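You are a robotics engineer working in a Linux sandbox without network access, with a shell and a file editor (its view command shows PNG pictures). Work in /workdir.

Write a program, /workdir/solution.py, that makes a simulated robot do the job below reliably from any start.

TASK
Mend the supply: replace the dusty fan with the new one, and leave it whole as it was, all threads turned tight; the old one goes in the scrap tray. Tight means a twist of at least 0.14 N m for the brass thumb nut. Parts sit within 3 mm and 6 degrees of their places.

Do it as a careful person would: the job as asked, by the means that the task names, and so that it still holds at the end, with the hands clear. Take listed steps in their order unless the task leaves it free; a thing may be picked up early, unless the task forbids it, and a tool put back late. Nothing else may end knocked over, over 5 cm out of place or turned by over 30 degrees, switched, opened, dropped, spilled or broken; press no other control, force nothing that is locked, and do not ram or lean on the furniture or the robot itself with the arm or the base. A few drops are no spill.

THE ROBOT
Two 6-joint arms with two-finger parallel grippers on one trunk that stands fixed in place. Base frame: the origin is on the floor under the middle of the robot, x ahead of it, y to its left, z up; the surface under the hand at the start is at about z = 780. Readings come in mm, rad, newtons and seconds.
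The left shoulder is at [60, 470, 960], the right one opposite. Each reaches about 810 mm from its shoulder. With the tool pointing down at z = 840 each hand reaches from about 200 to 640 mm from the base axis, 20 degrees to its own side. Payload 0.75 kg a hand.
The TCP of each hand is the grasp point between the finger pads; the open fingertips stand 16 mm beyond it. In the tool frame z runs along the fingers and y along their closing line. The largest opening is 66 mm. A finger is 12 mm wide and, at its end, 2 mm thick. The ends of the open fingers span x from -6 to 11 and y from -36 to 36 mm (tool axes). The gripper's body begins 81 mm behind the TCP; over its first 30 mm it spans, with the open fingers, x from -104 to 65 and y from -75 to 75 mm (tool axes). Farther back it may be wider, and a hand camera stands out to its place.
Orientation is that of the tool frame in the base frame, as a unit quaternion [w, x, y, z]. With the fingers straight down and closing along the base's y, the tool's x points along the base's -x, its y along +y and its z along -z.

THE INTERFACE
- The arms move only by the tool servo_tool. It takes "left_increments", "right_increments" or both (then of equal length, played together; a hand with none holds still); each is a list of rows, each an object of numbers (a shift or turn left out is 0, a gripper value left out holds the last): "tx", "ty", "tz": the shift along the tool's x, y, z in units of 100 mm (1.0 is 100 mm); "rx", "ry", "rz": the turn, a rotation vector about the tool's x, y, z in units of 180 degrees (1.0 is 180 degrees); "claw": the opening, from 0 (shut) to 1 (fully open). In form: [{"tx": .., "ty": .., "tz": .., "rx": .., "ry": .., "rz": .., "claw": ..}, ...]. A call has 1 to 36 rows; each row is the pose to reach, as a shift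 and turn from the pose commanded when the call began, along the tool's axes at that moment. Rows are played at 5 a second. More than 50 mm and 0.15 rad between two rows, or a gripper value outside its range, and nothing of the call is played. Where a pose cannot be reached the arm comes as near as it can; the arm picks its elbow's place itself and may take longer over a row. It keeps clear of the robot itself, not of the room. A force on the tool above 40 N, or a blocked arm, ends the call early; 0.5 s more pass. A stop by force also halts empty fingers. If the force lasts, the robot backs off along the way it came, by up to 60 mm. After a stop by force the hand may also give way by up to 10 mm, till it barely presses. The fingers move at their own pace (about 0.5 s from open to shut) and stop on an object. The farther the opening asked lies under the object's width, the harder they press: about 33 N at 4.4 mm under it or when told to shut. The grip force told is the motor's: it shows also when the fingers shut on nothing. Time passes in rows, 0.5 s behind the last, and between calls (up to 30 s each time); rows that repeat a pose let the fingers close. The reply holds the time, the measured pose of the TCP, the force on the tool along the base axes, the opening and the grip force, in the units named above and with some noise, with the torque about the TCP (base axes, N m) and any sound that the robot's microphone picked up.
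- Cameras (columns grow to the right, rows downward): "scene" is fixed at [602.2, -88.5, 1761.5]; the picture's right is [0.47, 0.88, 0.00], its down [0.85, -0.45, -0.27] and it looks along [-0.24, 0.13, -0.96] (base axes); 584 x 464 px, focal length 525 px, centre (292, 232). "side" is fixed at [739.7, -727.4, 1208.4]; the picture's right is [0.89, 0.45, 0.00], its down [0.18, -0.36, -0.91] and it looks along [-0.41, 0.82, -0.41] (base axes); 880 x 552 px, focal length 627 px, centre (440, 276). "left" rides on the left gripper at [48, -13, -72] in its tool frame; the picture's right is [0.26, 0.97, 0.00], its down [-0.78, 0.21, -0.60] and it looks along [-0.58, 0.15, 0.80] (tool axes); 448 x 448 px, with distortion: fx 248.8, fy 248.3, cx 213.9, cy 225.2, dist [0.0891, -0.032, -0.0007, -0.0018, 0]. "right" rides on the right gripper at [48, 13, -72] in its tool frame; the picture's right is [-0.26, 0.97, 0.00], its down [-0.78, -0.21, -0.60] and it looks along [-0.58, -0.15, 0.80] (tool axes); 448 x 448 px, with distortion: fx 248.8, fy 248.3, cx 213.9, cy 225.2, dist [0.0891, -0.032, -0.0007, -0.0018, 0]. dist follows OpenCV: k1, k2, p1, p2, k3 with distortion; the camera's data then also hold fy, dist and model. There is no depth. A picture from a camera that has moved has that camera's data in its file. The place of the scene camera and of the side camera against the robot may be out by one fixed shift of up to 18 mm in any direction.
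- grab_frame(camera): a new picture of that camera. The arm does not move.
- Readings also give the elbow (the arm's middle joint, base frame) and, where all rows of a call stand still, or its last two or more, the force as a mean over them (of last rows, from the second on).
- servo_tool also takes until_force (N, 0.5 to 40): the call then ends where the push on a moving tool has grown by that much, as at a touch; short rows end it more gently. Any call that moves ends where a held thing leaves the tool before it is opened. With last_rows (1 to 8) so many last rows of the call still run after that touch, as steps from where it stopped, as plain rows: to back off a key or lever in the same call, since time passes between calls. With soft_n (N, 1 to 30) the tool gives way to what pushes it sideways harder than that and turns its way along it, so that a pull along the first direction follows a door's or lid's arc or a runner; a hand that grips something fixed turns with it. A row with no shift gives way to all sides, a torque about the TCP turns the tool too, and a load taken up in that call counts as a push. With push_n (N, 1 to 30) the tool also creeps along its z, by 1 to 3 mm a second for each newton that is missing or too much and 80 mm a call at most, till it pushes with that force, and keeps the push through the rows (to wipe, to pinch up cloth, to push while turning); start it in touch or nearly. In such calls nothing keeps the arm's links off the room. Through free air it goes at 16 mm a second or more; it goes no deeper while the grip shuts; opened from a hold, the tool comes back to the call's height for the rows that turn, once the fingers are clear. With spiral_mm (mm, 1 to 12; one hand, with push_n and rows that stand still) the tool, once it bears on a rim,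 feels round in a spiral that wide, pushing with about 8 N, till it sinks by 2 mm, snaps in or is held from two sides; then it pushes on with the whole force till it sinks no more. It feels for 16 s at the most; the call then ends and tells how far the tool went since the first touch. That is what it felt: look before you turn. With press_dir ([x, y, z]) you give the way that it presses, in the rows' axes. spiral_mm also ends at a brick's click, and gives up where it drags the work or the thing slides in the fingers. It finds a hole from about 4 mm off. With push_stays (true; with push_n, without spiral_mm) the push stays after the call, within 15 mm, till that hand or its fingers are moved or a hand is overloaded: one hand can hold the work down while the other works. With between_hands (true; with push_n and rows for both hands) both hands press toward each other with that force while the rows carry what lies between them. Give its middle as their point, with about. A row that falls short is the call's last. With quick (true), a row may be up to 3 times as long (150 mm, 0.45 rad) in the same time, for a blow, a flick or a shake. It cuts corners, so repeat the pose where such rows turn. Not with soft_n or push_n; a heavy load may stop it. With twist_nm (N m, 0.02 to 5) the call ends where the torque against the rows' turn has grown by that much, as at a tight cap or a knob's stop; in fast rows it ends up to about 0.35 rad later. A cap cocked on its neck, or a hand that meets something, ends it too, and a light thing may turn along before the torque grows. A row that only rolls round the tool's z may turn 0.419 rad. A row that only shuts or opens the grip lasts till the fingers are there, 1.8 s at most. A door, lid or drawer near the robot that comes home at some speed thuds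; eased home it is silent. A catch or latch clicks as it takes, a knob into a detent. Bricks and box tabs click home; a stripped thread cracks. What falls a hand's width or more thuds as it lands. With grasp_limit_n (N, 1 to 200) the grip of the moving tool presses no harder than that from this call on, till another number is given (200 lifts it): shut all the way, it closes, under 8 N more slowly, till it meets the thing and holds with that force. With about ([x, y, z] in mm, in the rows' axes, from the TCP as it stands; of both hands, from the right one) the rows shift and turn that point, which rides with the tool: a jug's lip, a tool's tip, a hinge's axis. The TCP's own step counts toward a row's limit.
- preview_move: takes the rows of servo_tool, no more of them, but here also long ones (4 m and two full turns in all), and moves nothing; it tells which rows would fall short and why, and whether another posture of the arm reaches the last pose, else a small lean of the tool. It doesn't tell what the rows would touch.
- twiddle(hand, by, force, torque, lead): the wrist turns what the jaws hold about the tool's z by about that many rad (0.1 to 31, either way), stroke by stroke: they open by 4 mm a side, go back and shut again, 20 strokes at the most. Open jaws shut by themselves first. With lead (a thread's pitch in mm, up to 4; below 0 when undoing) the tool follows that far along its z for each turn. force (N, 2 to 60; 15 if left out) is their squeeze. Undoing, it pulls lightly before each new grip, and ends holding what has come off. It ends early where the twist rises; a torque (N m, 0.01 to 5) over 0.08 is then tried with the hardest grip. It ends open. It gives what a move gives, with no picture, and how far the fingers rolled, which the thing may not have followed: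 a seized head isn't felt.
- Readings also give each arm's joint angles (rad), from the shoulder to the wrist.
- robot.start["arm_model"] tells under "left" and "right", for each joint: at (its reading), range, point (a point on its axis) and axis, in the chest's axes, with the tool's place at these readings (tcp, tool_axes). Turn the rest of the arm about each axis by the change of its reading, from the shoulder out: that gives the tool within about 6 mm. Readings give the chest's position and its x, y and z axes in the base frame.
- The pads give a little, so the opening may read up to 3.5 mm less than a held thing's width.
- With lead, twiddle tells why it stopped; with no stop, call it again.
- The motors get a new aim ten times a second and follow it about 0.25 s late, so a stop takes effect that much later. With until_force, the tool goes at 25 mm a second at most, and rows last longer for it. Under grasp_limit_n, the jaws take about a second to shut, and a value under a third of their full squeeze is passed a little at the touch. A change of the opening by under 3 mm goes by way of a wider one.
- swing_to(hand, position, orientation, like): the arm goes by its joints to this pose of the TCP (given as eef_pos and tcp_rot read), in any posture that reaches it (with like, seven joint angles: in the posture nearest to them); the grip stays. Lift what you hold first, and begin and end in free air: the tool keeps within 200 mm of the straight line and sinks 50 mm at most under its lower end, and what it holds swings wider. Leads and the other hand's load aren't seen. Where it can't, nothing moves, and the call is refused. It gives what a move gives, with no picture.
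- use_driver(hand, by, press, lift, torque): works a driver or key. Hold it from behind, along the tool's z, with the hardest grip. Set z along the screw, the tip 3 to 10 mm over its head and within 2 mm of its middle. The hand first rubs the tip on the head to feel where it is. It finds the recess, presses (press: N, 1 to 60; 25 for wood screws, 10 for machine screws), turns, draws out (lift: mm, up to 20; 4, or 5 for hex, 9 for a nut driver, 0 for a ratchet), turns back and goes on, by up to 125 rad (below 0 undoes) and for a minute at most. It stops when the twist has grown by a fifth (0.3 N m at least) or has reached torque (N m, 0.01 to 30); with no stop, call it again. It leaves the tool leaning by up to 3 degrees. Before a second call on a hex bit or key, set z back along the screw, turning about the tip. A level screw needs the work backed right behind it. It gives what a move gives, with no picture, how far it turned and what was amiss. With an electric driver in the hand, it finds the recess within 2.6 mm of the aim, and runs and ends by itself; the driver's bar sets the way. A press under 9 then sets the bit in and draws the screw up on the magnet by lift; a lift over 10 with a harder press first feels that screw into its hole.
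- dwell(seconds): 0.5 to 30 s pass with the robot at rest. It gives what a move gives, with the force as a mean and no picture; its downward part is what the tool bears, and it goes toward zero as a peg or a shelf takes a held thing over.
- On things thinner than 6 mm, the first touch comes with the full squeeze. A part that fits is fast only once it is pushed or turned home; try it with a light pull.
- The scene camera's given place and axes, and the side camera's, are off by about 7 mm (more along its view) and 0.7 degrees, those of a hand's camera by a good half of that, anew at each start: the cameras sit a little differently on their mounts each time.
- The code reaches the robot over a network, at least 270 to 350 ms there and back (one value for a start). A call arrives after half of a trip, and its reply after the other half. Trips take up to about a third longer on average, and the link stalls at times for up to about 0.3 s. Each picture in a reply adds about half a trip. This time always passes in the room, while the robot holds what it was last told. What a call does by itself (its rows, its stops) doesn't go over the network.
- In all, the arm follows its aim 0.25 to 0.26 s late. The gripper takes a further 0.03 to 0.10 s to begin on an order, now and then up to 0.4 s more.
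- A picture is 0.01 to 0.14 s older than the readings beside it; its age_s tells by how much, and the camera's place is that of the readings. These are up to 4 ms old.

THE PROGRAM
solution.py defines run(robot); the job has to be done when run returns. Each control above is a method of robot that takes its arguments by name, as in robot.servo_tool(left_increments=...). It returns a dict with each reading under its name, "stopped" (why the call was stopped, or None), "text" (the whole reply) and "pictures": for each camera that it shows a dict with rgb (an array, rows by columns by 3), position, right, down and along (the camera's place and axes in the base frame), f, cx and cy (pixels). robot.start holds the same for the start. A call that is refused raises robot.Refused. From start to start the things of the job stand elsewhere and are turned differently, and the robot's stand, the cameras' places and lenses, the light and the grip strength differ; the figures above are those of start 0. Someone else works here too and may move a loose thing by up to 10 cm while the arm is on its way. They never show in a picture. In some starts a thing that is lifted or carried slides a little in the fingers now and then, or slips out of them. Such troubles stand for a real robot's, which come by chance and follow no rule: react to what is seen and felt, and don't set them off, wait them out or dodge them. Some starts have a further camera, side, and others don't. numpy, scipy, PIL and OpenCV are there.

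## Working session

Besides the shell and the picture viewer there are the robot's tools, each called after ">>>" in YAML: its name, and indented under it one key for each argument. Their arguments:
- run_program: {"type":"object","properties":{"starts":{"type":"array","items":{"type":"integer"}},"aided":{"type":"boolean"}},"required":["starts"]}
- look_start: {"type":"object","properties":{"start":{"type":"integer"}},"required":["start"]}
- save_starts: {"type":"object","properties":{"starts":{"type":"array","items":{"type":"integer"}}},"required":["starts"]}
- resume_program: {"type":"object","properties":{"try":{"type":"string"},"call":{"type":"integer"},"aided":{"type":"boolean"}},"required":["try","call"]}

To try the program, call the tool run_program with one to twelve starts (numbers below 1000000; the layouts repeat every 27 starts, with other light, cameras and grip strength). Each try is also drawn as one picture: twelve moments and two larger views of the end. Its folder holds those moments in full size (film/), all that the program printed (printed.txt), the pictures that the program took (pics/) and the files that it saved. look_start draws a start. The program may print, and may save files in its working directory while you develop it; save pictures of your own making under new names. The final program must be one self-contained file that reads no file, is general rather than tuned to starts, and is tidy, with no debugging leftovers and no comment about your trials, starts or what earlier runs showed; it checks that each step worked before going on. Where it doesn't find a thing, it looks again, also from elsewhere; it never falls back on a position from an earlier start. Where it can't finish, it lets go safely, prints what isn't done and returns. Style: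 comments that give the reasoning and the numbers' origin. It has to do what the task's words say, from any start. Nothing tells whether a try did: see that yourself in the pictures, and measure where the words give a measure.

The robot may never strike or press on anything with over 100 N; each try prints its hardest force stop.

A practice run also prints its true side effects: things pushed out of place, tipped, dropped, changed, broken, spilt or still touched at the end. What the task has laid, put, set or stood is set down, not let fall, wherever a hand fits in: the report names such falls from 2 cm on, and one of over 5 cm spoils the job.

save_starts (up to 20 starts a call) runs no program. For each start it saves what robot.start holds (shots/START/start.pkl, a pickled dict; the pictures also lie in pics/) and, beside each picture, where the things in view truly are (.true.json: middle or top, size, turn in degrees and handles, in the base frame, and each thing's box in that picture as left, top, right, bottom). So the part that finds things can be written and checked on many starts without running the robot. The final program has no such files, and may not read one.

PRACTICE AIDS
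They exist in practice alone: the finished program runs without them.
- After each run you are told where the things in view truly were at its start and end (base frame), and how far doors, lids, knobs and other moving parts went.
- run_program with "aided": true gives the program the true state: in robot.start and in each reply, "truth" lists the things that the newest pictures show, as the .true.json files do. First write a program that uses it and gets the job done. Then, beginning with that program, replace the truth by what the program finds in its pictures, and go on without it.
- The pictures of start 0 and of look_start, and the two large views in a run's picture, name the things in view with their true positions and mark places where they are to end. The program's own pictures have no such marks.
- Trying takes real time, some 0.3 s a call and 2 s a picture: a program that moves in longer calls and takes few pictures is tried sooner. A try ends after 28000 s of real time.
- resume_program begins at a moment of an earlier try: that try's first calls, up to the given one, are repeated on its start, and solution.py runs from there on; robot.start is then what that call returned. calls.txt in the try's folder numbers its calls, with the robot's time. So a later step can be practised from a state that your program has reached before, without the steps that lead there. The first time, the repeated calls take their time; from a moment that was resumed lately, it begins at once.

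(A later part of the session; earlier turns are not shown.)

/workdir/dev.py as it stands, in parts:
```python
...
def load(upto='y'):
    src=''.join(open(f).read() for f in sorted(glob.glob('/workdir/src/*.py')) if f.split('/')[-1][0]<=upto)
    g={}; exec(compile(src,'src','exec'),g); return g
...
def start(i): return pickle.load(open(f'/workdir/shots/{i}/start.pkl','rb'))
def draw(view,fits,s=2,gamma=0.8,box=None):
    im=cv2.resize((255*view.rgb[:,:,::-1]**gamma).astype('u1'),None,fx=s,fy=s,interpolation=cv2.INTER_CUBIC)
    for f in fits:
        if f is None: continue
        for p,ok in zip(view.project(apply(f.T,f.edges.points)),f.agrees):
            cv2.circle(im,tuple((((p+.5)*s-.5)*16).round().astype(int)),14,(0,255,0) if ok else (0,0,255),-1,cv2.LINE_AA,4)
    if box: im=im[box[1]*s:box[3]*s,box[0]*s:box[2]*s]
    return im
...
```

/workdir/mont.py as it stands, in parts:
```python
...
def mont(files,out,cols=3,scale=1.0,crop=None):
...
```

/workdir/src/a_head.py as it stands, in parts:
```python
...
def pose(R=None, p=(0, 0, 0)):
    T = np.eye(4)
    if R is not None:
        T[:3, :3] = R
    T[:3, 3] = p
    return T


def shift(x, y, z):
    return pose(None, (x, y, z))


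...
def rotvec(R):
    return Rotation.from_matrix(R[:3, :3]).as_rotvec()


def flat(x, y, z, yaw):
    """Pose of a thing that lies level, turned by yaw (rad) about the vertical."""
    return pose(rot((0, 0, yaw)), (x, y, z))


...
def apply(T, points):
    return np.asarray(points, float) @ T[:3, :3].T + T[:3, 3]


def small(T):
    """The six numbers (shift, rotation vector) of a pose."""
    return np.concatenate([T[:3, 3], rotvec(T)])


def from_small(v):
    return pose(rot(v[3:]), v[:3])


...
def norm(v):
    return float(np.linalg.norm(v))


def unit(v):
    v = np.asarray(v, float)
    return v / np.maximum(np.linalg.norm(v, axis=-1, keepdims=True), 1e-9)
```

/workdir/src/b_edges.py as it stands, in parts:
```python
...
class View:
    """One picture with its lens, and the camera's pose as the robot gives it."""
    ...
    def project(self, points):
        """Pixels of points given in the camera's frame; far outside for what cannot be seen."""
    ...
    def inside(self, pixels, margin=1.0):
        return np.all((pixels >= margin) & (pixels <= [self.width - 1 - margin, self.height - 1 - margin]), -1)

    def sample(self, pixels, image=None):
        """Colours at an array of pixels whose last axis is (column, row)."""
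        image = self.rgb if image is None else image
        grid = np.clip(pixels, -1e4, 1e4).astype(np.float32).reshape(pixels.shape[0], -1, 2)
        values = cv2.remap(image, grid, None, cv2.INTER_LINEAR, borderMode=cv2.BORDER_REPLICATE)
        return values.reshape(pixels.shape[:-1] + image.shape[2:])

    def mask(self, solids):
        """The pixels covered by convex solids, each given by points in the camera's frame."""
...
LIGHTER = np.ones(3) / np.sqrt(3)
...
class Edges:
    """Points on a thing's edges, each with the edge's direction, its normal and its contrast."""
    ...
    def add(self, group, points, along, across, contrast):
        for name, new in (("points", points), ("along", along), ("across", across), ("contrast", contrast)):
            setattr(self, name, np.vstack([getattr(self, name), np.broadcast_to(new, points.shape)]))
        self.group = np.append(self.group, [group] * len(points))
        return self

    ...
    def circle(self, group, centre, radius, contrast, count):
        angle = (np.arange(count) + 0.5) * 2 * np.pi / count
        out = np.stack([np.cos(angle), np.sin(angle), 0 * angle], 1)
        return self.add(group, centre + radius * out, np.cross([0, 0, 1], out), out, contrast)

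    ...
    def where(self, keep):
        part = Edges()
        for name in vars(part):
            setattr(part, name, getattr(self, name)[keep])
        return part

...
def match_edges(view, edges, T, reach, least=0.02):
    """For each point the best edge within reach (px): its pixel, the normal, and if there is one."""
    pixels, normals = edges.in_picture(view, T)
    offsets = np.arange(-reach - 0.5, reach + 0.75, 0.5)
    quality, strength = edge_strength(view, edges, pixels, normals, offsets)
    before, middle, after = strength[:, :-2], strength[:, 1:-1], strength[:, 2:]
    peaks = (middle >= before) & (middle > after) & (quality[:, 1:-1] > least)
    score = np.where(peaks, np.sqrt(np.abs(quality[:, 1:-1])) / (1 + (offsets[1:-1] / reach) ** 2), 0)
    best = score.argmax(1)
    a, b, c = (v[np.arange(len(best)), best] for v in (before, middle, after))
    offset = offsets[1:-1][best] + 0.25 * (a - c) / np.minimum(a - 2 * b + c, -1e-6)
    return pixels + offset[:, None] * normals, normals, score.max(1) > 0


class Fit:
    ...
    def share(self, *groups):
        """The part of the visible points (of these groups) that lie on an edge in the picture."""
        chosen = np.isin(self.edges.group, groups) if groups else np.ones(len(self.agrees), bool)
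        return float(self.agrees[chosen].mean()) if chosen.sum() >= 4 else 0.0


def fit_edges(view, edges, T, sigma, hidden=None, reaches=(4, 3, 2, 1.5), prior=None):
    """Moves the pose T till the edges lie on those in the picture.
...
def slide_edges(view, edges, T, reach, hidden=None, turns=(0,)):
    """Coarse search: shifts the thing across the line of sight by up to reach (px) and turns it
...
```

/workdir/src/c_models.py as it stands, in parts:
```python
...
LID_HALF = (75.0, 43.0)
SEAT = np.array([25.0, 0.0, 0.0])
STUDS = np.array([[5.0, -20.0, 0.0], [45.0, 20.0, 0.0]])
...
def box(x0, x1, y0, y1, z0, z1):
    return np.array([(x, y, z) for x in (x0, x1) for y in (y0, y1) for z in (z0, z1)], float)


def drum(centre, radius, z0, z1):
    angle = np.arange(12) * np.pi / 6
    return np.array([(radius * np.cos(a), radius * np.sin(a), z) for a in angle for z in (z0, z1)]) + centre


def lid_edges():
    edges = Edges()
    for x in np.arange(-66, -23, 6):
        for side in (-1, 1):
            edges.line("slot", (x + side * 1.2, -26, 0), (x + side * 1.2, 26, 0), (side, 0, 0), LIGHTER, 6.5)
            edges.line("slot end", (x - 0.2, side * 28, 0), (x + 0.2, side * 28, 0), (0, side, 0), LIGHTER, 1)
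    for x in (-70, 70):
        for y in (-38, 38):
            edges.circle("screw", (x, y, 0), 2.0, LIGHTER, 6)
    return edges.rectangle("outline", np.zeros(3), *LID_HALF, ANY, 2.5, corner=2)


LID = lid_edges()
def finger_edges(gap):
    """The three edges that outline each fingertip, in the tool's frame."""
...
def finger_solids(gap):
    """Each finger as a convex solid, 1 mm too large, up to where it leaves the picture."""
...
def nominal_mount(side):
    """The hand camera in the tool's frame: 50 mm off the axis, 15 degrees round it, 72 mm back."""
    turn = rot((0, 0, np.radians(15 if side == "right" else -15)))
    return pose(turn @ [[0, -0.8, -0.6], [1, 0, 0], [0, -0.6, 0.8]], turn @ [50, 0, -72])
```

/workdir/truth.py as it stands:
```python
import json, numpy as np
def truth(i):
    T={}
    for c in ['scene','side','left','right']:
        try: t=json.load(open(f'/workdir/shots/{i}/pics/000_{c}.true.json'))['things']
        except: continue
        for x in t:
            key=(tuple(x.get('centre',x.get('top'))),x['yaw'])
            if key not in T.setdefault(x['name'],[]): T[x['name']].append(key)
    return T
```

View /workdir/v/m.png

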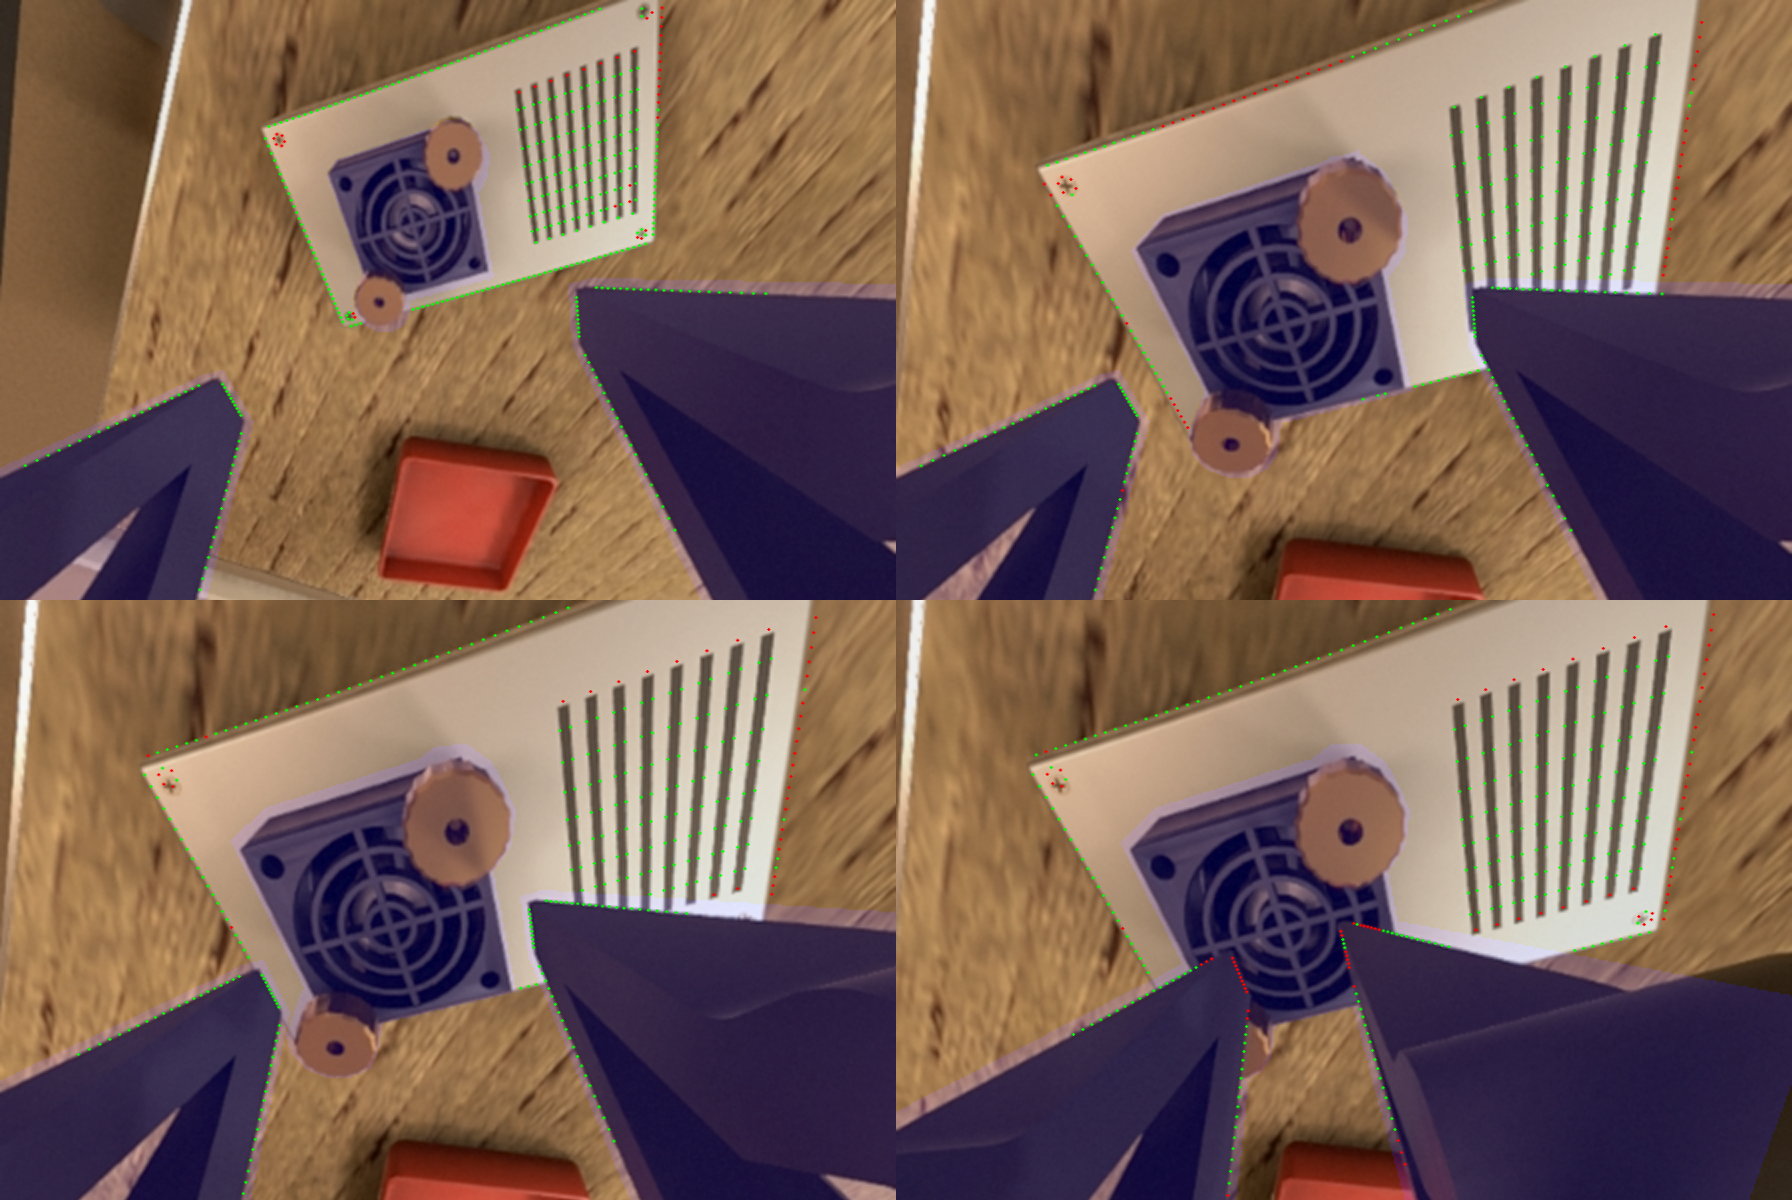

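```bash
cd /workdir; cat > build.sh <<'E'
#!/bin/bash
# build.sh MAIN : library + main file -> solution.py
cat src/[a-y]*.py "$@" > solution.py; python3 -m py_compile solution.py
E
chmod +x build.sh; mkdir -p exp; python3 - <<'E'
s=open('src/c_models.py').read()
s=s.replace('(x, y, 0), 2.0, LIGHTER, 6','(x, y, 0), 1.1, LIGHTER, 6').replace("*LID_HALF, ANY,","*LID_HALF, -LID_TINT,")
s=s.replace("def lid_edges","LID_TINT = unit([-0.2, 0.1, 1])\n\n\ndef lid_edges")
open('src/c_models.py','w').write(s)
E
cat > exp/common.py <<'E'
import pickle
np.set_printoptions(precision=2,suppress=True,linewidth=200)
def qR(q): return Rotation.from_quat([q[1],q[2],q[3],q[0]]).as_matrix()
def down(x,y,z,yaw): return flat(x,y,z,np.radians(yaw))@pose(np.diag([-1.,1,-1]))
def deg(v): return np.r_[v[:3],np.degrees(v[3:])]
def werr(A,B): return np.r_[A[:3,3]-B[:3,3],np.degrees(rotvec(A[:3,:3]@B[:3,:3].T))]
LOG=[]
class H:
    def __init__(s,robot,h):
        s.r=robot; s.h=h; s.take(robot.start); s.aim=s.read.copy(); s.TC=None
    def take(s,r):
        s.last=r; s.read=pose(qR(r[s.h+'_tcp_rot']),r[s.h+'_eef_pos']); s.gap=r[s.h+'_finger_gap']; s.F=np.array(r[s.h+'_contact_force'])
    def path(s,Ts,claw=None,tag='',**kw):
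        rows=[]
        for T in Ts:
            v=small(inv(s.aim)@T)
            r=dict(zip(('tx','ty','tz','rx','ry','rz'),[float(x) for x in np.r_[v[:3]/100,v[3:]/np.pi]]))
            if claw is not None: r['claw']=claw
            rows.append(r)
        r=s.r.servo_tool(**{s.h+'_increments':rows},**kw); s.aim=Ts[-1].copy(); s.take(r)
        LOG.append(dict(kind='move',h=s.h,aim=s.aim,read=s.read,r=r,tag=tag))
        return r
    def move(s,T,claw=None,hold=2,step=25,**kw):
        d=T[:3,3]-s.aim[:3,3]; rv=rotvec(inv(s.aim)@T)
        n=int(max(1,np.ceil(norm(d)/step),np.ceil(norm(rv)/0.12)))
        return s.path([pose(s.aim[:3,:3]@rot(rv*k/n),s.aim[:3,3]+d*k/n) for k in list(range(1,n+1))+[n]*hold],claw,**kw)
    def grab(s,tag='',cam=None):
        r=s.r.grab_frame(camera=cam or s.h); p=r['pictures'][cam or s.h]
        LOG.append(dict(kind='pic',h=s.h,cam=cam or s.h,pic=p,read=s.read,gap=s.gap,tag=tag,truth=r.get('truth'),TC=s.TC)); return View(p)
    def calib(s):
        v=s.grab('calib'); fe=finger_edges(s.gap); TC=inv(nominal_mount(s.h))
        s.TC=fit_edges(v,fe,slide_edges(v,fe,TC,24),(5,5,5,.3,.3,.3),reaches=(14,10,6,3,2,1.5),prior=TC).T
    def lid(s,S,stack=True,reach=36,tag=''):
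        v=s.grab(tag); T=s.TC@inv(s.read)@S
        fm=[apply(s.TC,x) for x in finger_solids(s.gap)]
        def hid(T): return v.mask(fm+([apply(T,box(-1,51,-26,26,0,28))]+[apply(T,drum(c,11,27,42)) for c in STUDS] if stack else []))
        T=slide_edges(v,LID,T,reach,v.mask(fm),turns=(-3,0,3) if reach>20 else (0,))
        f=fit_edges(v,LID,T,(20,20,20,5,5,5),hid(T),reaches=(4,3,2,2,1.5))
        LOG[-1]['T']=f.T
        return s.read@inv(s.TC)@f.T
def save(): pickle.dump(LOG,open('log.pkl','wb'))
def supply(robot):
    t=[t for t in robot.start['truth'] if t['name']=='power supply'][0]
    return flat(*t['centre'][:2],830,np.radians(t['yaw']))
E
cat > exp/e2.py <<'E'
def run(robot):
    try: main(robot)
    finally: save()
def main(robot):
    L,R=H(robot,'left'),H(robot,'right')
    S=supply(robot); c=apply(S,SEAT)
    L.move(down(340,300,1010,0)); R.calib()
    R.move(down(c[0],c[1],1000,-44))
    for z in (960,905):
        for yaw in ((-134,-104,-74,-44,-14,16,46) if z>950 else (46,16,-14,-44,-74,-104,-134)):
            R.move(down(c[0],c[1],z,yaw),hold=3); S2=R.lid(S,tag='roll')
            print(z,yaw,werr(R.read,R.aim),werr(S2,S))
    G=down(c[0],c[1],905,-44); R.move(G)
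    def rep(t): print(t,werr(R.aim,G)[:3],werr(R.read,G),R.F,R.last['time_s'])
    rep('arrive')
    for k in range(3): R.take(robot.dwell(seconds=1.0)); rep('dwell')
    for ax in range(3):
        for d in (1,1,1,1,1,1,-1,-1,-1,-1,-1,-1,-1,-1,-1,-1,-1,-1,2,2,2):
            R.move(shift(*(np.eye(3)[ax]*d))@R.aim,hold=1); rep('step%d'%ax)
    for t in range(4):
        R.move(shift(*np.random.RandomState(t).randn(3)*12)@shift(0,0,25)@G); R.move(G); rep('back')
        R.path([shift(a*np.cos(k*1.6),a*np.sin(k*1.6),a*np.cos(k*2.1))@G for k,a in enumerate(np.linspace(7,0,14))]+[G]); rep('dither')
    R.move(down(c[0],c[1],1000,-44))
E
./build.sh exp/common.py exp/e2.py
```

```text
(no output)
```

>>> run_program:
  starts: [0]
  aided: true

```text
start 0: the program ran to its end; ended at 174 s after 111 calls; force stops 0; side effects: none; picture: runs/004_start0/film.png
truly, at the start (base frame, mm): power supply middle [368.0, -54.0, 822.0], turned -134.0 degrees; new fan middle [567.0, 233.0, 790.0], turned -159.0 degrees; fan guard middle [351.0, -72.0, 853.0], turned -134.0 degrees; brass thumb nut middle [350.0, -43.0, 864.0], turned -134.0 degrees; brass thumb nut middle [351.0, -100.0, 864.0], turned -134.0 degrees; dusty fan middle [351.0, -72.0, 840.0], turned -134.0 degrees; scrap top [492.0, -252.0, 784.0], turned -71.0 degrees; scrap tray middle [492.0, -252.0, 794.0], turned -71.0 degrees
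truly, at the end (base frame, mm): power supply middle [368.0, -54.0, 822.0], turned -134.0 degrees; new fan middle [567.0, 233.0, 790.0], turned -159.0 degrees; fan guard middle [351.0, -72.0, 853.0], turned -134.0 degrees; brass thumb nut middle [350.0, -43.0, 864.0], turned -134.0 degrees; brass thumb nut middle [351.0, -100.0, 864.0], turned -134.0 degrees; dusty fan middle [351.0, -72.0, 840.0], turned -134.0 degrees; scrap top [492.0, -252.0, 784.0], turned -71.0 degrees; scrap tray middle [492.0, -252.0, 794.0], turned -71.0 degrees
2.3
step1 [ 0. -4.  0.] [ 1.17 -5.12 -2.7  -0.83  0.71 12.31] [ 3.1  3.6 -2.7] 113.7
step1 [ 0. -2.  0.] [ 1.17 -4.82 -2.2  -0.77  0.56 12.31] [-0.7 -0.7 -4.5] 115.0
step1 [0. 0. 0.] [ 1.47 -2.52  0.8  -0.55  0.47 12.42] [-3.9 -4.8 -2.7] 116.2
step2 [0. 0. 1.] [ 1.47 -2.02  1.3  -0.49  0.32 12.42] [-0.7 -2.1 -1.3] 117.5
step2 [0. 0. 2.] [ 1.17 -2.42  1.6  -0.55  0.47 12.42] [-2.1 -4.5 -3.4] 118.8
step2 [0. 0. 3.] [ 0.97 -2.72  1.8  -0.66  0.51 12.42] [-0.9 -2.1 -3. ] 120.0
step2 [0. 0. 4.] [ 0.87 -2.72  3.1  -0.77  0.56 12.42] [-1.  -3.2 -3.6] 121.3
step2 [0. 0. 5.] [ 0.87 -2.62  3.3  -0.77  0.56 12.42] [ 2.3  1.6 -2.1] 122.5
step2 [0. 0. 6.] [ 0.67 -2.82  3.6  -0.77  0.56 12.31] [ 0.5  1.1 -3.9] 123.8
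step2 [0. 0. 5.] [ 0.87 -2.72  3.9  -0.77  0.56 12.31] [-1.9 -3.5 -2.4] 125.2
step2 [0. 0. 4.] [ 0.97 -2.52  4.2  -0.77  0.56 12.31] [-0.4 -0.5 -1.3] 126.4
step2 [0. 0. 3.] [ 1.07 -2.42  4.4  -0.66  0.51 12.42] [-0.1 -1.5 -1. ] 127.7
step2 [0. 0. 2.] [ 1.17 -0.92  4.3  -0.53  0.22 12.42] [6.1 6.2 1.1] 129.0
step2 [0. 0. 1.] [ 1.37 -0.62  4.3  -0.43  0.17 12.42] [3.4 6.1 1.6] 130.3
step2 [0. 0. 0.] [ 1.37 -0.62  4.3  -0.32  0.13 12.42] [1.7 2.8 1.8] 131.6
step2 [ 0.  0. -1.] [ 1.57 -0.32  4.2  -0.21  0.09 12.42] [1.5 2.4 2.2] 132.9
step2 [ 0.  0. -2.] [ 1.87  0.08  3.8  -0.15 -0.06 12.42] [0.3 0.4 3.1] 134.2
step2 [ 0.  0. -3.] [ 2.17  0.38  3.3  -0.04 -0.11 12.42] [0.9 0.7 1.4] 135.5
step2 [ 0.  0. -4.] [ 2.17  0.48  3.1   0.06 -0.15 12.42] [1.4 1.7 3. ] 136.8
step2 [ 0.  0. -5.] [ 2.47  0.78  2.9   0.06 -0.15 12.42] [2.9 3.4 2.9] 138.1
step2 [ 0.  0. -6.] [ 2.17  0.28  1.9   0.06 -0.15 12.42] [3.4 3.4 3.3] 139.3
step2 [ 0.  0. -4.] [ 2.07  0.18  1.7   0.06 -0.15 12.42] [-1.5 -2.9 -0.5] 140.6
step2 [ 0.  0. -2.] [ 1.57 -0.62  1.6  -0.21  0.09 12.42] [-1.9 -2.5 -1.3] 141.9
step2 [0. 0. 0.] [ 0.87 -1.42  1.5  -0.38  0.28 12.42] [-1.3 -2.3 -1.7] 143.2
back [0. 0. 0.] [ 1.67 -0.82 -2.4  -0.94  0.75 12.53] [ 9.4 13.6 -0.5] 146.5
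dither [0. 0. 0.] [ 0.67 -0.82  1.7  -0.49  0.32 12.42] [-4.  -5.1 -1.8] 150.4
back [0. 0. 0.] [ 1.77  0.68  1.6  -0.6   0.36 12.53] [ 7.6 10.2 -0.1] 153.7
dither [0. 0. 0.] [ 2.27 -0.22  3.   -0.43  0.17 12.31] [0.4 1.3 1.2] 157.7
back [0. 0. 0.] [ 0.97 -1.12  1.2  -0.49  0.32 12.31] [-4.2 -6.3 -3.9] 160.6
dither [0. 0. 0.] [ 2.27 -0.82  1.1  -0.49  0.32 12.31] [ 2.3  3.7 -1.2] 164.5
back [0. 0. 0.] [ 1.87 -2.12 -3.8  -0.94  0.75 12.42] [ 9.2 13.7 -0.9] 167.8
dither [0. 0. 0.] [ 0.27 -1.62 -0.9  -0.77  0.56 12.42] [ 3.8  5.2 -1.5] 171.7
```

```bash
cd /workdir; head -58 runs/004_start0/printed.txt
```

```text
960 -134 [ 0.67  1.28  7.9  -0.12 -0.3  12.82] [ 1.96  1.51 -2.2  -1.11 -0.68  0.88]
960 -104 [ 0.87  0.38  5.2  -0.   -0.   12.22] [ 2.8   0.66 -1.12  2.51  3.2   1.09]
960 -74 [ 0.77 -0.22  5.1  -0.18  0.14 12.15] [-0.96 -3.43 -0.11  2.17  3.13  1.  ]
960 -44 [ 0.77 -0.22  5.   -0.21  0.09 12.31] [-0.4  -2.98 -0.11  1.42  2.8   0.94]
960 -14 [ 0.57 -0.12  7.1  -0.33  0.16 12.28] [-0.65 -2.57  0.11  2.13  2.94  0.97]
960 16 [ 0.97  0.18  6.7  -0.13  0.1  12.49] [-1.1  -1.81  0.12  2.51  2.06  1.45]
960 46 [ 1.37 -0.42  6.   -0.26  0.02 12.41] [-1.5  -1.5  -0.43  2.22  1.34  1.33]
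905 46 [ 2.37 -0.32  8.2  -0.02 -0.26 12.51] [-0.42 -1.08  0.3   1.61  0.71  1.22]
905 16 [ 2.07 -1.12  5.5  -0.1  -0.13 12.6 ] [ 0.05 -1.87  0.51  1.93  1.7   1.43]
905 -14 [ 1.27 -1.52  6.2  -0.34  0.04 12.62] [ 0.54 -2.06  1.52  2.37  3.62  0.74]
905 -44 [ 1.37 -0.72  6.   -0.11  0.04 12.57] [-0.11 -1.87  0.76 -0.08  1.17  1.63]
905 -74 [ 1.87 -1.02  6.   -0.25  0.05 12.51] [-1.36 -1.99  1.01  0.79  1.06  1.04]
905 -104 [ 1.67 -0.82  5.9  -0.16  0.02 12.7 ] [ 3.77  1.65 -0.67  2.48  3.48  0.97]
905 -134 [ 1.57 -0.32  5.9  -0.15  0.06 12.92] [ 2.75  2.1  -1.87 -0.26  1.05  0.87]
arrive [0. 0. 0.] [ 1.77  0.28  5.4   0.    0.   12.31] [0.4 1.2 1.1] 56.9
dwell [0. 0. 0.] [ 1.67  0.28  5.2   0.    0.   12.31] [ 0.1 -0.5  1. ] 58.7
dwell [0. 0. 0.] [ 1.67  0.18  5.1   0.    0.   12.31] [-0.6  0.6  0.5] 60.5
dwell [0. 0. 0.] [ 1.57  0.08  5.    0.    0.   12.31] [-0.5  0.2  0.5] 62.4
step0 [1. 0. 0.] [ 1.87 -0.12  4.9   0.    0.   12.31] [-4.2 -4.5  0. ] 63.7
step0 [2. 0. 0.] [ 1.97 -0.12  4.9   0.    0.   12.31] [-4.3 -4.1 -0.3] 65.0
step0 [3. 0. 0.] [ 3.07  0.38  5.5   0.    0.   12.31] [ -8.6 -10.4  -0.8] 66.3
step0 [4. 0. 0.] [ 4.57  0.28  6.3   0.    0.   12.31] [ -8.6 -11.2  -1.5] 67.5
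step0 [5. 0. 0.] [ 5.57  1.68  6.    0.    0.   12.31] [ -9.  -10.3  -1. ] 68.8
step0 [6. 0. 0.] [ 6.67  1.08  7.    0.    0.   12.2 ] [ -7.3 -12.2  -0.9] 70.0
step0 [5. 0. 0.] [ 6.97  1.28  6.8   0.11 -0.04 12.2 ] [2.7 3.3 3.1] 71.3
step0 [4. 0. 0.] [ 6.37  0.48  6.   -0.11  0.04 12.2 ] [3.8 5.2 2.2] 72.6
step0 [3. 0. 0.] [ 6.47  0.68  5.4   0.    0.   12.2 ] [3.9 4.2 2.8] 73.9
step0 [2. 0. 0.] [ 4.97 -0.02  3.6  -0.28  0.24 12.31] [6.  6.2 0.3] 75.1
step0 [1. 0. 0.] [ 3.97 -0.92  1.   -0.34  0.38 12.31] [5.5 7.  1.4] 76.4
step0 [0. 0. 0.] [ 3.57 -1.42  0.5  -0.45  0.43 12.31] [7.3 9.2 0.5] 77.7
step0 [-1.  0.  0.] [ 1.97 -1.42 -0.4  -0.4   0.53 12.31] [ 7.6  9.6 -0.5] 79.0
step0 [-2.  0.  0.] [ 1.27 -2.12 -1.8  -0.62  0.62 12.31] [ 8.8 12.3 -0.9] 80.2
step0 [-3.  0.  0.] [-0.93 -2.42 -3.6  -0.79  0.81 12.31] [ 8.3 11.6 -0.9] 81.5
step0 [-4.  0.  0.] [-1.23 -2.32 -3.4  -0.79  0.81 12.42] [ 8.3 10.4 -1.3] 82.8
step0 [-5.  0.  0.] [-2.03 -1.82 -3.4  -0.72  0.66 12.42] [ 8.3 11.  -1.7] 84.1
step0 [-6.  0.  0.] [-3.53 -2.12 -3.6  -0.89  0.86 12.31] [10.7 13.7 -1.3] 85.4
step0 [-4.  0.  0.] [-3.53 -2.12 -3.5  -0.89  0.86 12.31] [ 4.2  6.7 -3. ] 86.7
step0 [-2.  0.  0.] [-2.43 -1.42 -1.5  -0.77  0.56 12.31] [-2.8 -3.3 -3.7] 88.0
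step0 [0. 0. 0.] [-1.03 -0.72  0.4  -0.55  0.47 12.31] [-3.9 -5.  -3.9] 89.2
step1 [0. 1. 0.] [-0.63 -0.52  1.9  -0.49  0.32 12.31] [-4.3 -5.3 -3. ] 90.5
step1 [0. 2. 0.] [-0.33 -0.12  2.4  -0.49  0.32 12.31] [-5.  -7.3 -2.5] 91.7
step1 [0. 3. 0.] [ 0.07  0.68  2.9  -0.28  0.24 12.31] [-6.6 -7.6 -3. ] 93.0
step1 [0. 4. 0.] [ 0.57  1.28  4.5  -0.28  0.24 12.31] [-7.5 -8.4 -1.9] 94.4
step1 [0. 5. 0.] [ 1.07  1.88  5.1  -0.17  0.19 12.31] [-7.5 -9.9 -1. ] 95.7
step1 [0. 6. 0.] [ 0.97  3.78  6.2  -0.04 -0.11 12.31] [ -7.1 -11.   -0.6] 96.9
step1 [0. 5. 0.] [ 0.97  3.88  6.3  -0.04 -0.11 12.31] [-3.5 -5.3 -1.4] 98.2
step1 [0. 4. 0.] [ 0.97  3.88  6.3  -0.04 -0.11 12.31] [1.1 0.3 0.8] 99.5
step1 [0. 3. 0.] [ 0.97  3.78  6.1  -0.04 -0.11 12.31] [-0.7  0.3  0.8] 100.8
step1 [0. 2. 0.] [ 0.87  3.38  5.7  -0.15 -0.06 12.31] [4.5 5.7 1.4] 102.1
step1 [0. 1. 0.] [ 0.17  2.08  3.5  -0.28  0.24 12.31] [5.4 7.1 2.2] 103.4
step1 [0. 0. 0.] [-0.43  1.08  1.9  -0.38  0.28 12.31] [5.8 8.8 1.5] 104.7
step1 [ 0. -1.  0.] [ 0.67  0.48  1.5  -0.38  0.28 12.31] [5.4 7.6 1.1] 106.0
step1 [ 0. -2.  0.] [ 0.97 -1.22  0.   -0.49  0.32 12.31] [ 6.7 10.3  0.1] 107.3
step1 [ 0. -3.  0.] [ 1.27 -2.92 -1.5  -0.66  0.51 12.31] [ 8.1 10.8  0.2] 108.5
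step1 [ 0. -4.  0.] [ 1.27 -3.12 -1.5  -0.66  0.51 12.31] [ 7.8 11.5 -0.8] 109.8
step1 [ 0. -5.  0.] [ 0.57 -4.42 -3.   -0.83  0.71 12.31] [ 9.7 13.  -0.6] 111.1
step1 [ 0. -6.  0.] [ 1.17 -5.12 -2.9  -0.83  0.71 12.31] [ 7.5  8.9 -2.5] 112.3
step1 [ 0. -4.  0.] [ 1.17 -5.12 -2.7  -0.83  0.71 12.31] [ 3.1  3.6 -2.7] 113.7
```

```bash
cd /workdir; cat > t6.py <<'E'
from dev import *
L=pickle.load(open('runs/004_start0/log.pkl','rb'))
print([l for l in L if l['kind']=='move'][2]['r']['text'][:900])
print([l for l in L if l['kind']=='move'][2]['r']['stopped'])
ims=[]
for l in L:
    if l['kind']=='pic' and l['tag']=='roll':
        v=View(l['pic']); T=l['T']; fm=[apply(l['TC'],x) for x in finger_solids(l['gap'])]
        hid=v.mask(fm+[apply(T,box(-1,51,-26,26,0,28))]+[apply(T,drum(c,11,27,42)) for c in STUDS])
        f=fit_edges(v,LID,T,(20,20,20,5,5,5),hid,reaches=(2,2,1.5))
        ims.append(draw(v,[f],2,box=(50,0,400,230)))
mont.mont([ims[i] for i in (0,1,3,6,9,10,11,12,13)],'v/m.png',3,0.95)
E
python3 t6.py
```

```text
time_s: 10.0
left_eef_pos: [340.3, 296.8, 1008.1]
left_tcp_rot: [-0.004, 0.0, 1.0, -0.002]
left_contact_force: [5.9, -4.0, 1.2]
left_ft_torque: [0.13, 0.08, 0.0]
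left_finger_gap: 66.0
left_grip_force: 0.2
left_joint angles: [0.548, -0.079, 0.0, 1.836, 0.007, 1.389, 0.545]
left_elbow: [91.1, 451.0, 1264.2]
right_eef_pos: [351.3, -70.7, 967.9]
right_tcp_rot: [0.002, 0.871, 0.491, 0.002]
right_contact_force: [-5.6, -7.6, -1.2]
right_ft_torque: [0.17, -0.17, 0.03]
right_finger_gap: 66.0
right_grip_force: 0.1
right_joint angles: [0.942, 0.496, 0.0, 1.168, -0.005, 1.475, 3.058]
right_elbow: [175.0, -312.1, 1195.9]
right hand out of reach, approached as far as the arm can: row 13 (row 13: joint 6 at its end (1 is at the shoulder); short by 3.0 mm and 0.105 rad)
right joints allow a turn about the tool's z of: [0.0, -6.109]
chest position: [-0.1, 0.0, 960.2]
chest axes: [[1.0, 0.0, 0.0], [0.0, 1
None
```

View /workdir/v/m.png

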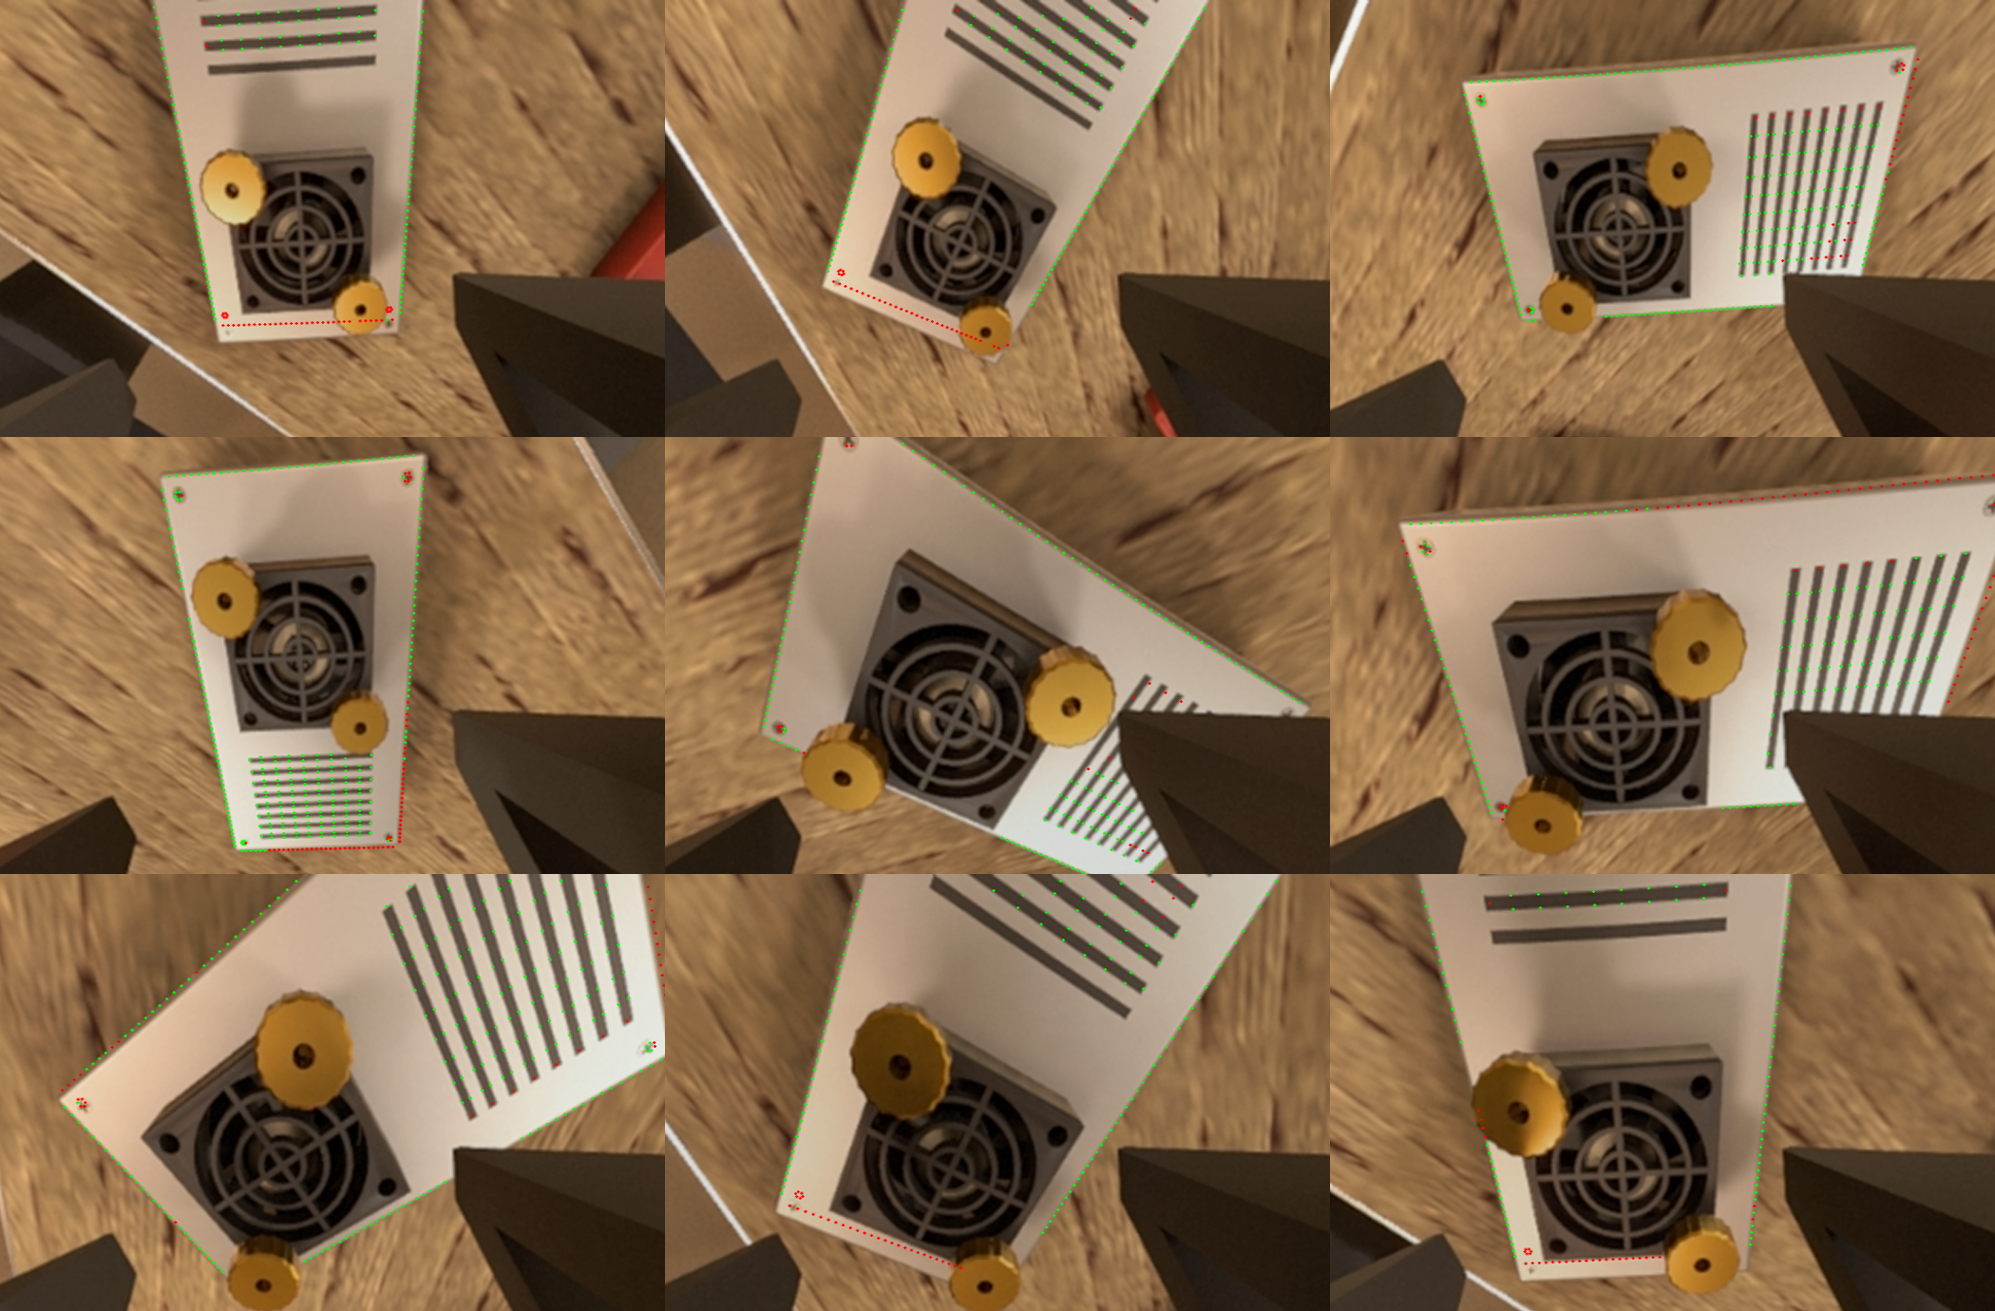

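```bash
cd /workdir; sed -i 's|np.sqrt(np.abs(quality\[:, 1:-1\])) / (1|quality[:, 1:-1] / (1|' src/b_edges.py; cat > t7.py <<'E'
from dev import *
L=pickle.load(open('runs/004_start0/log.pkl','rb'))
def werr(A,B): return np.r_[A[:3,3]-B[:3,3],np.degrees(rotvec(A[:3,:3]@B[:3,:3].T))]
S=flat(368,-54,830,np.radians(-134))
def model(p):
    x0,pitch,w,y0,y1,sx,sy,sr,hx,hy=p
    e=Edges()
    for k in range(8):
        x=x0+k*pitch
        for side in (-1,1):
            e.add('slot',np.array([(x+side*w,y,0) for y in np.linspace(-23,23,8)]),(0,1,0),(side,0,0),LIGHTER)
            e.add('slot end',np.array([(x,y0 if side<0 else y1,0)]),(1,0,0),(0,side,0),LIGHTER)
    for x in (-sx,sx):
        for y in (-sy,sy): e.circle('screw',(x,y,0),sr,LIGHTER,6)
    for s in (-1,1):
        e.add('outline',np.array([(s*hx,y,0) for y in np.linspace(-40,40,33)]),(0,1,0),(s,0,0),-LID_TINT)
        e.add('outline',np.array([(x,s*hy,0) for x in np.linspace(-72,72,57)]),(1,0,0),(0,s,0),-LID_TINT)
    return e
data=[]
for l in L:
    if l['kind']=='pic' and l['tag']=='roll':
        v=View(l['pic']); TC=l['TC']; T=TC@inv(l['read'])@S; fm=[apply(TC,x) for x in finger_solids(l['gap'])]
        hid=lambda T:v.mask(fm+[apply(T,box(-1,51,-26,26,0,28))]+[apply(T,drum(c,11,27,42)) for c in STUDS])
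        O=LID.where(LID.group=='outline'); T0=T
        T=slide_edges(v,O,T,30,v.mask(fm))
        T=fit_edges(v,O,T,(20,20,10,3,3,3),hid(T),reaches=(10,7,5,3,2),prior=T0).T
        fs=[fit_edges(v,LID,T@shift(d,0,0),(20,20,20,5,5,5),hid(T),reaches=(3,2,2,1.5)) for d in (0,-3,3,-6,6)]
        f=max(fs,key=lambda f:f.share('slot')+f.share('outline'))
        data.append([v,f.T,hid(f.T),l]); print(werr(l['read']@inv(TC)@f.T,S),[round(f.share(g),2) for g in ('slot','slot end','screw','outline')])
p=np.array([-66,6,1.2,-28,28,70,38,1.1,75,43.]); n=len(p)
for it in range(6):
    H=np.eye(n)*1e-3; H[1,1]=1e6; g=np.zeros(n); keep=[]; rs=[]
    for d in data:
        v,T,hid,l=d; e=model(p); px=v.project(apply(T,e.points)); t,nr,ok=match_edges(v,e,T,2)
        ok&=v.inside(px,3)&(v.sample(px,hid.astype('f4'))<.01)
        res=lambda pp,T:np.sum((v.project(apply(T,model(pp).points))-t)*nr,1)*ok
        r=res(p,T); w=1/(1+(r/.5)**2)
        Jp=np.stack([res(p+1e-4*x,T)-r for x in np.eye(n)],1)/1e-4
        Jt=np.stack([res(p,T@from_small(1e-5*x))-r for x in np.eye(6)],1)/1e-5
        A=Jt.T@(w[:,None]*Jt); B=Jt.T@(w[:,None]*Jp); b=Jt.T@(w*r)
        H+=Jp.T@(w[:,None]*Jp)-B.T@np.linalg.solve(A,B); g+=Jp.T@(w*r)-B.T@np.linalg.solve(A,b); keep.append((A,B,b)); rs.append(r[ok])
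    dp=-np.linalg.solve(H,g); p=p+dp
    for d,(A,B,b) in zip(data,keep): d[1]=d[1]@from_small(-np.linalg.solve(A,b+B@dp))
    print(p,np.median(np.abs(np.concatenate(rs))))
for v,T,hid,l in data: print(werr(l['read']@inv(l['TC'])@T@shift(25,0,40),S@shift(25,0,40)))
E
python3 t7.py
```

```text
[-1.88 -3.2  -1.95 -0.85  2.5   1.05] [1.0, 0.5, 0.83, 0.92]
[10.84 10.05 -3.55 -1.1   0.03  0.97] [1.0, 0.0, 0.0, 0.69]
[11.29  9.94 -0.83  2.32  1.8   1.3 ] [0.75, 0.62, 0.0, 0.55]
[-0.37 -3.02 -0.12  1.52  2.92  0.84] [0.9, 0.27, 0.56, 0.91]
[-0.65 -2.56  0.12  2.14  2.97  0.97] [0.93, 0.5, 0.62, 0.96]
[-1.09 -1.81  0.12  2.53  2.09  1.45] [1.0, 1.0, 0.92, 0.8]
[-0.38 -0.34 -2.44  0.53  1.09  1.07] [1.0, 0.5, 0.5, 0.82]
[ 1.18  0.26 -1.39  0.4   1.27  0.89] [1.0, 0.57, 0.54, 0.78]
[ 0.05 -1.86  0.55  1.89  1.73  1.43] [1.0, 0.9, 0.83, 0.72]
[ 0.55 -2.04  1.62  2.48  3.76  0.73] [0.85, 0.73, 0.43, 0.99]
[ 0.47 -2.42  0.25  0.69  2.61  0.64] [0.79, 0.11, 0.5, 0.87]
[7.68 6.18 0.18 2.29 1.87 1.4 ] [0.85, 0.12, 0.0, 0.48]
[ 3.7   1.73 -0.99  1.98  3.03  0.97] [0.87, 1.0, 0.0, 0.94]
[-0.84 -2.88 -1.76  1.78  4.05  0.95] [1.0, 0.5, 0.83, 0.81]
[-65.94   6.     1.2  -28.2   27.83  69.08  37.18   1.17  73.91  41.96] 0.21527352905278302
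[-66.02   6.     1.2  -28.25  27.78  68.97  37.09   1.24  73.8   41.84] 0.1041718213656635
[-66.06   6.     1.2  -28.24  27.77  68.93  37.05   1.26  73.8   41.8 ] 0.08986621050822889
[-66.08   6.     1.2  -28.23  27.75  68.96  37.05   1.28  73.8   41.78] 0.08311753452137295
[-66.1    6.     1.2  -28.22  27.75  69.01  37.04   1.32  73.8   41.78] 0.08180704248138404
[-66.1    6.     1.2  -28.22  27.75  69.08  37.03   1.34  73.79  41.77] 0.080300125749571
[-1.18 -3.96  3.36  0.45  0.77  0.89]
[10.7  10.26  2.83 -1.04  0.51  0.94]
[11.22 10.21  2.77 -0.56  0.94  0.87]
[-0.96 -2.96  2.67 -0.12  0.67  0.89]
[-1.01 -2.62  2.98 -0.12  0.98  0.94]
[-1.12 -2.39  3.17  0.06  1.03  1.02]
[-1.15 -2.49  3.48 -0.01  1.3   1.08]
[-0.1  -2.11  3.22  0.01  1.11  0.93]
[ 0.16 -2.44  2.75  0.1   1.12  0.92]
[ 0.14 -2.4   2.87  0.15  1.21  0.8 ]
[-0.08 -2.31  2.51 -0.13  0.92  0.72]
[ 7.91  6.21  2.73 -0.15  1.17  0.9 ]
[4.38 1.38 2.88 0.44 1.75 0.98]
[-0.49 -2.71  2.79 -0.18  0.9   0.86]
```

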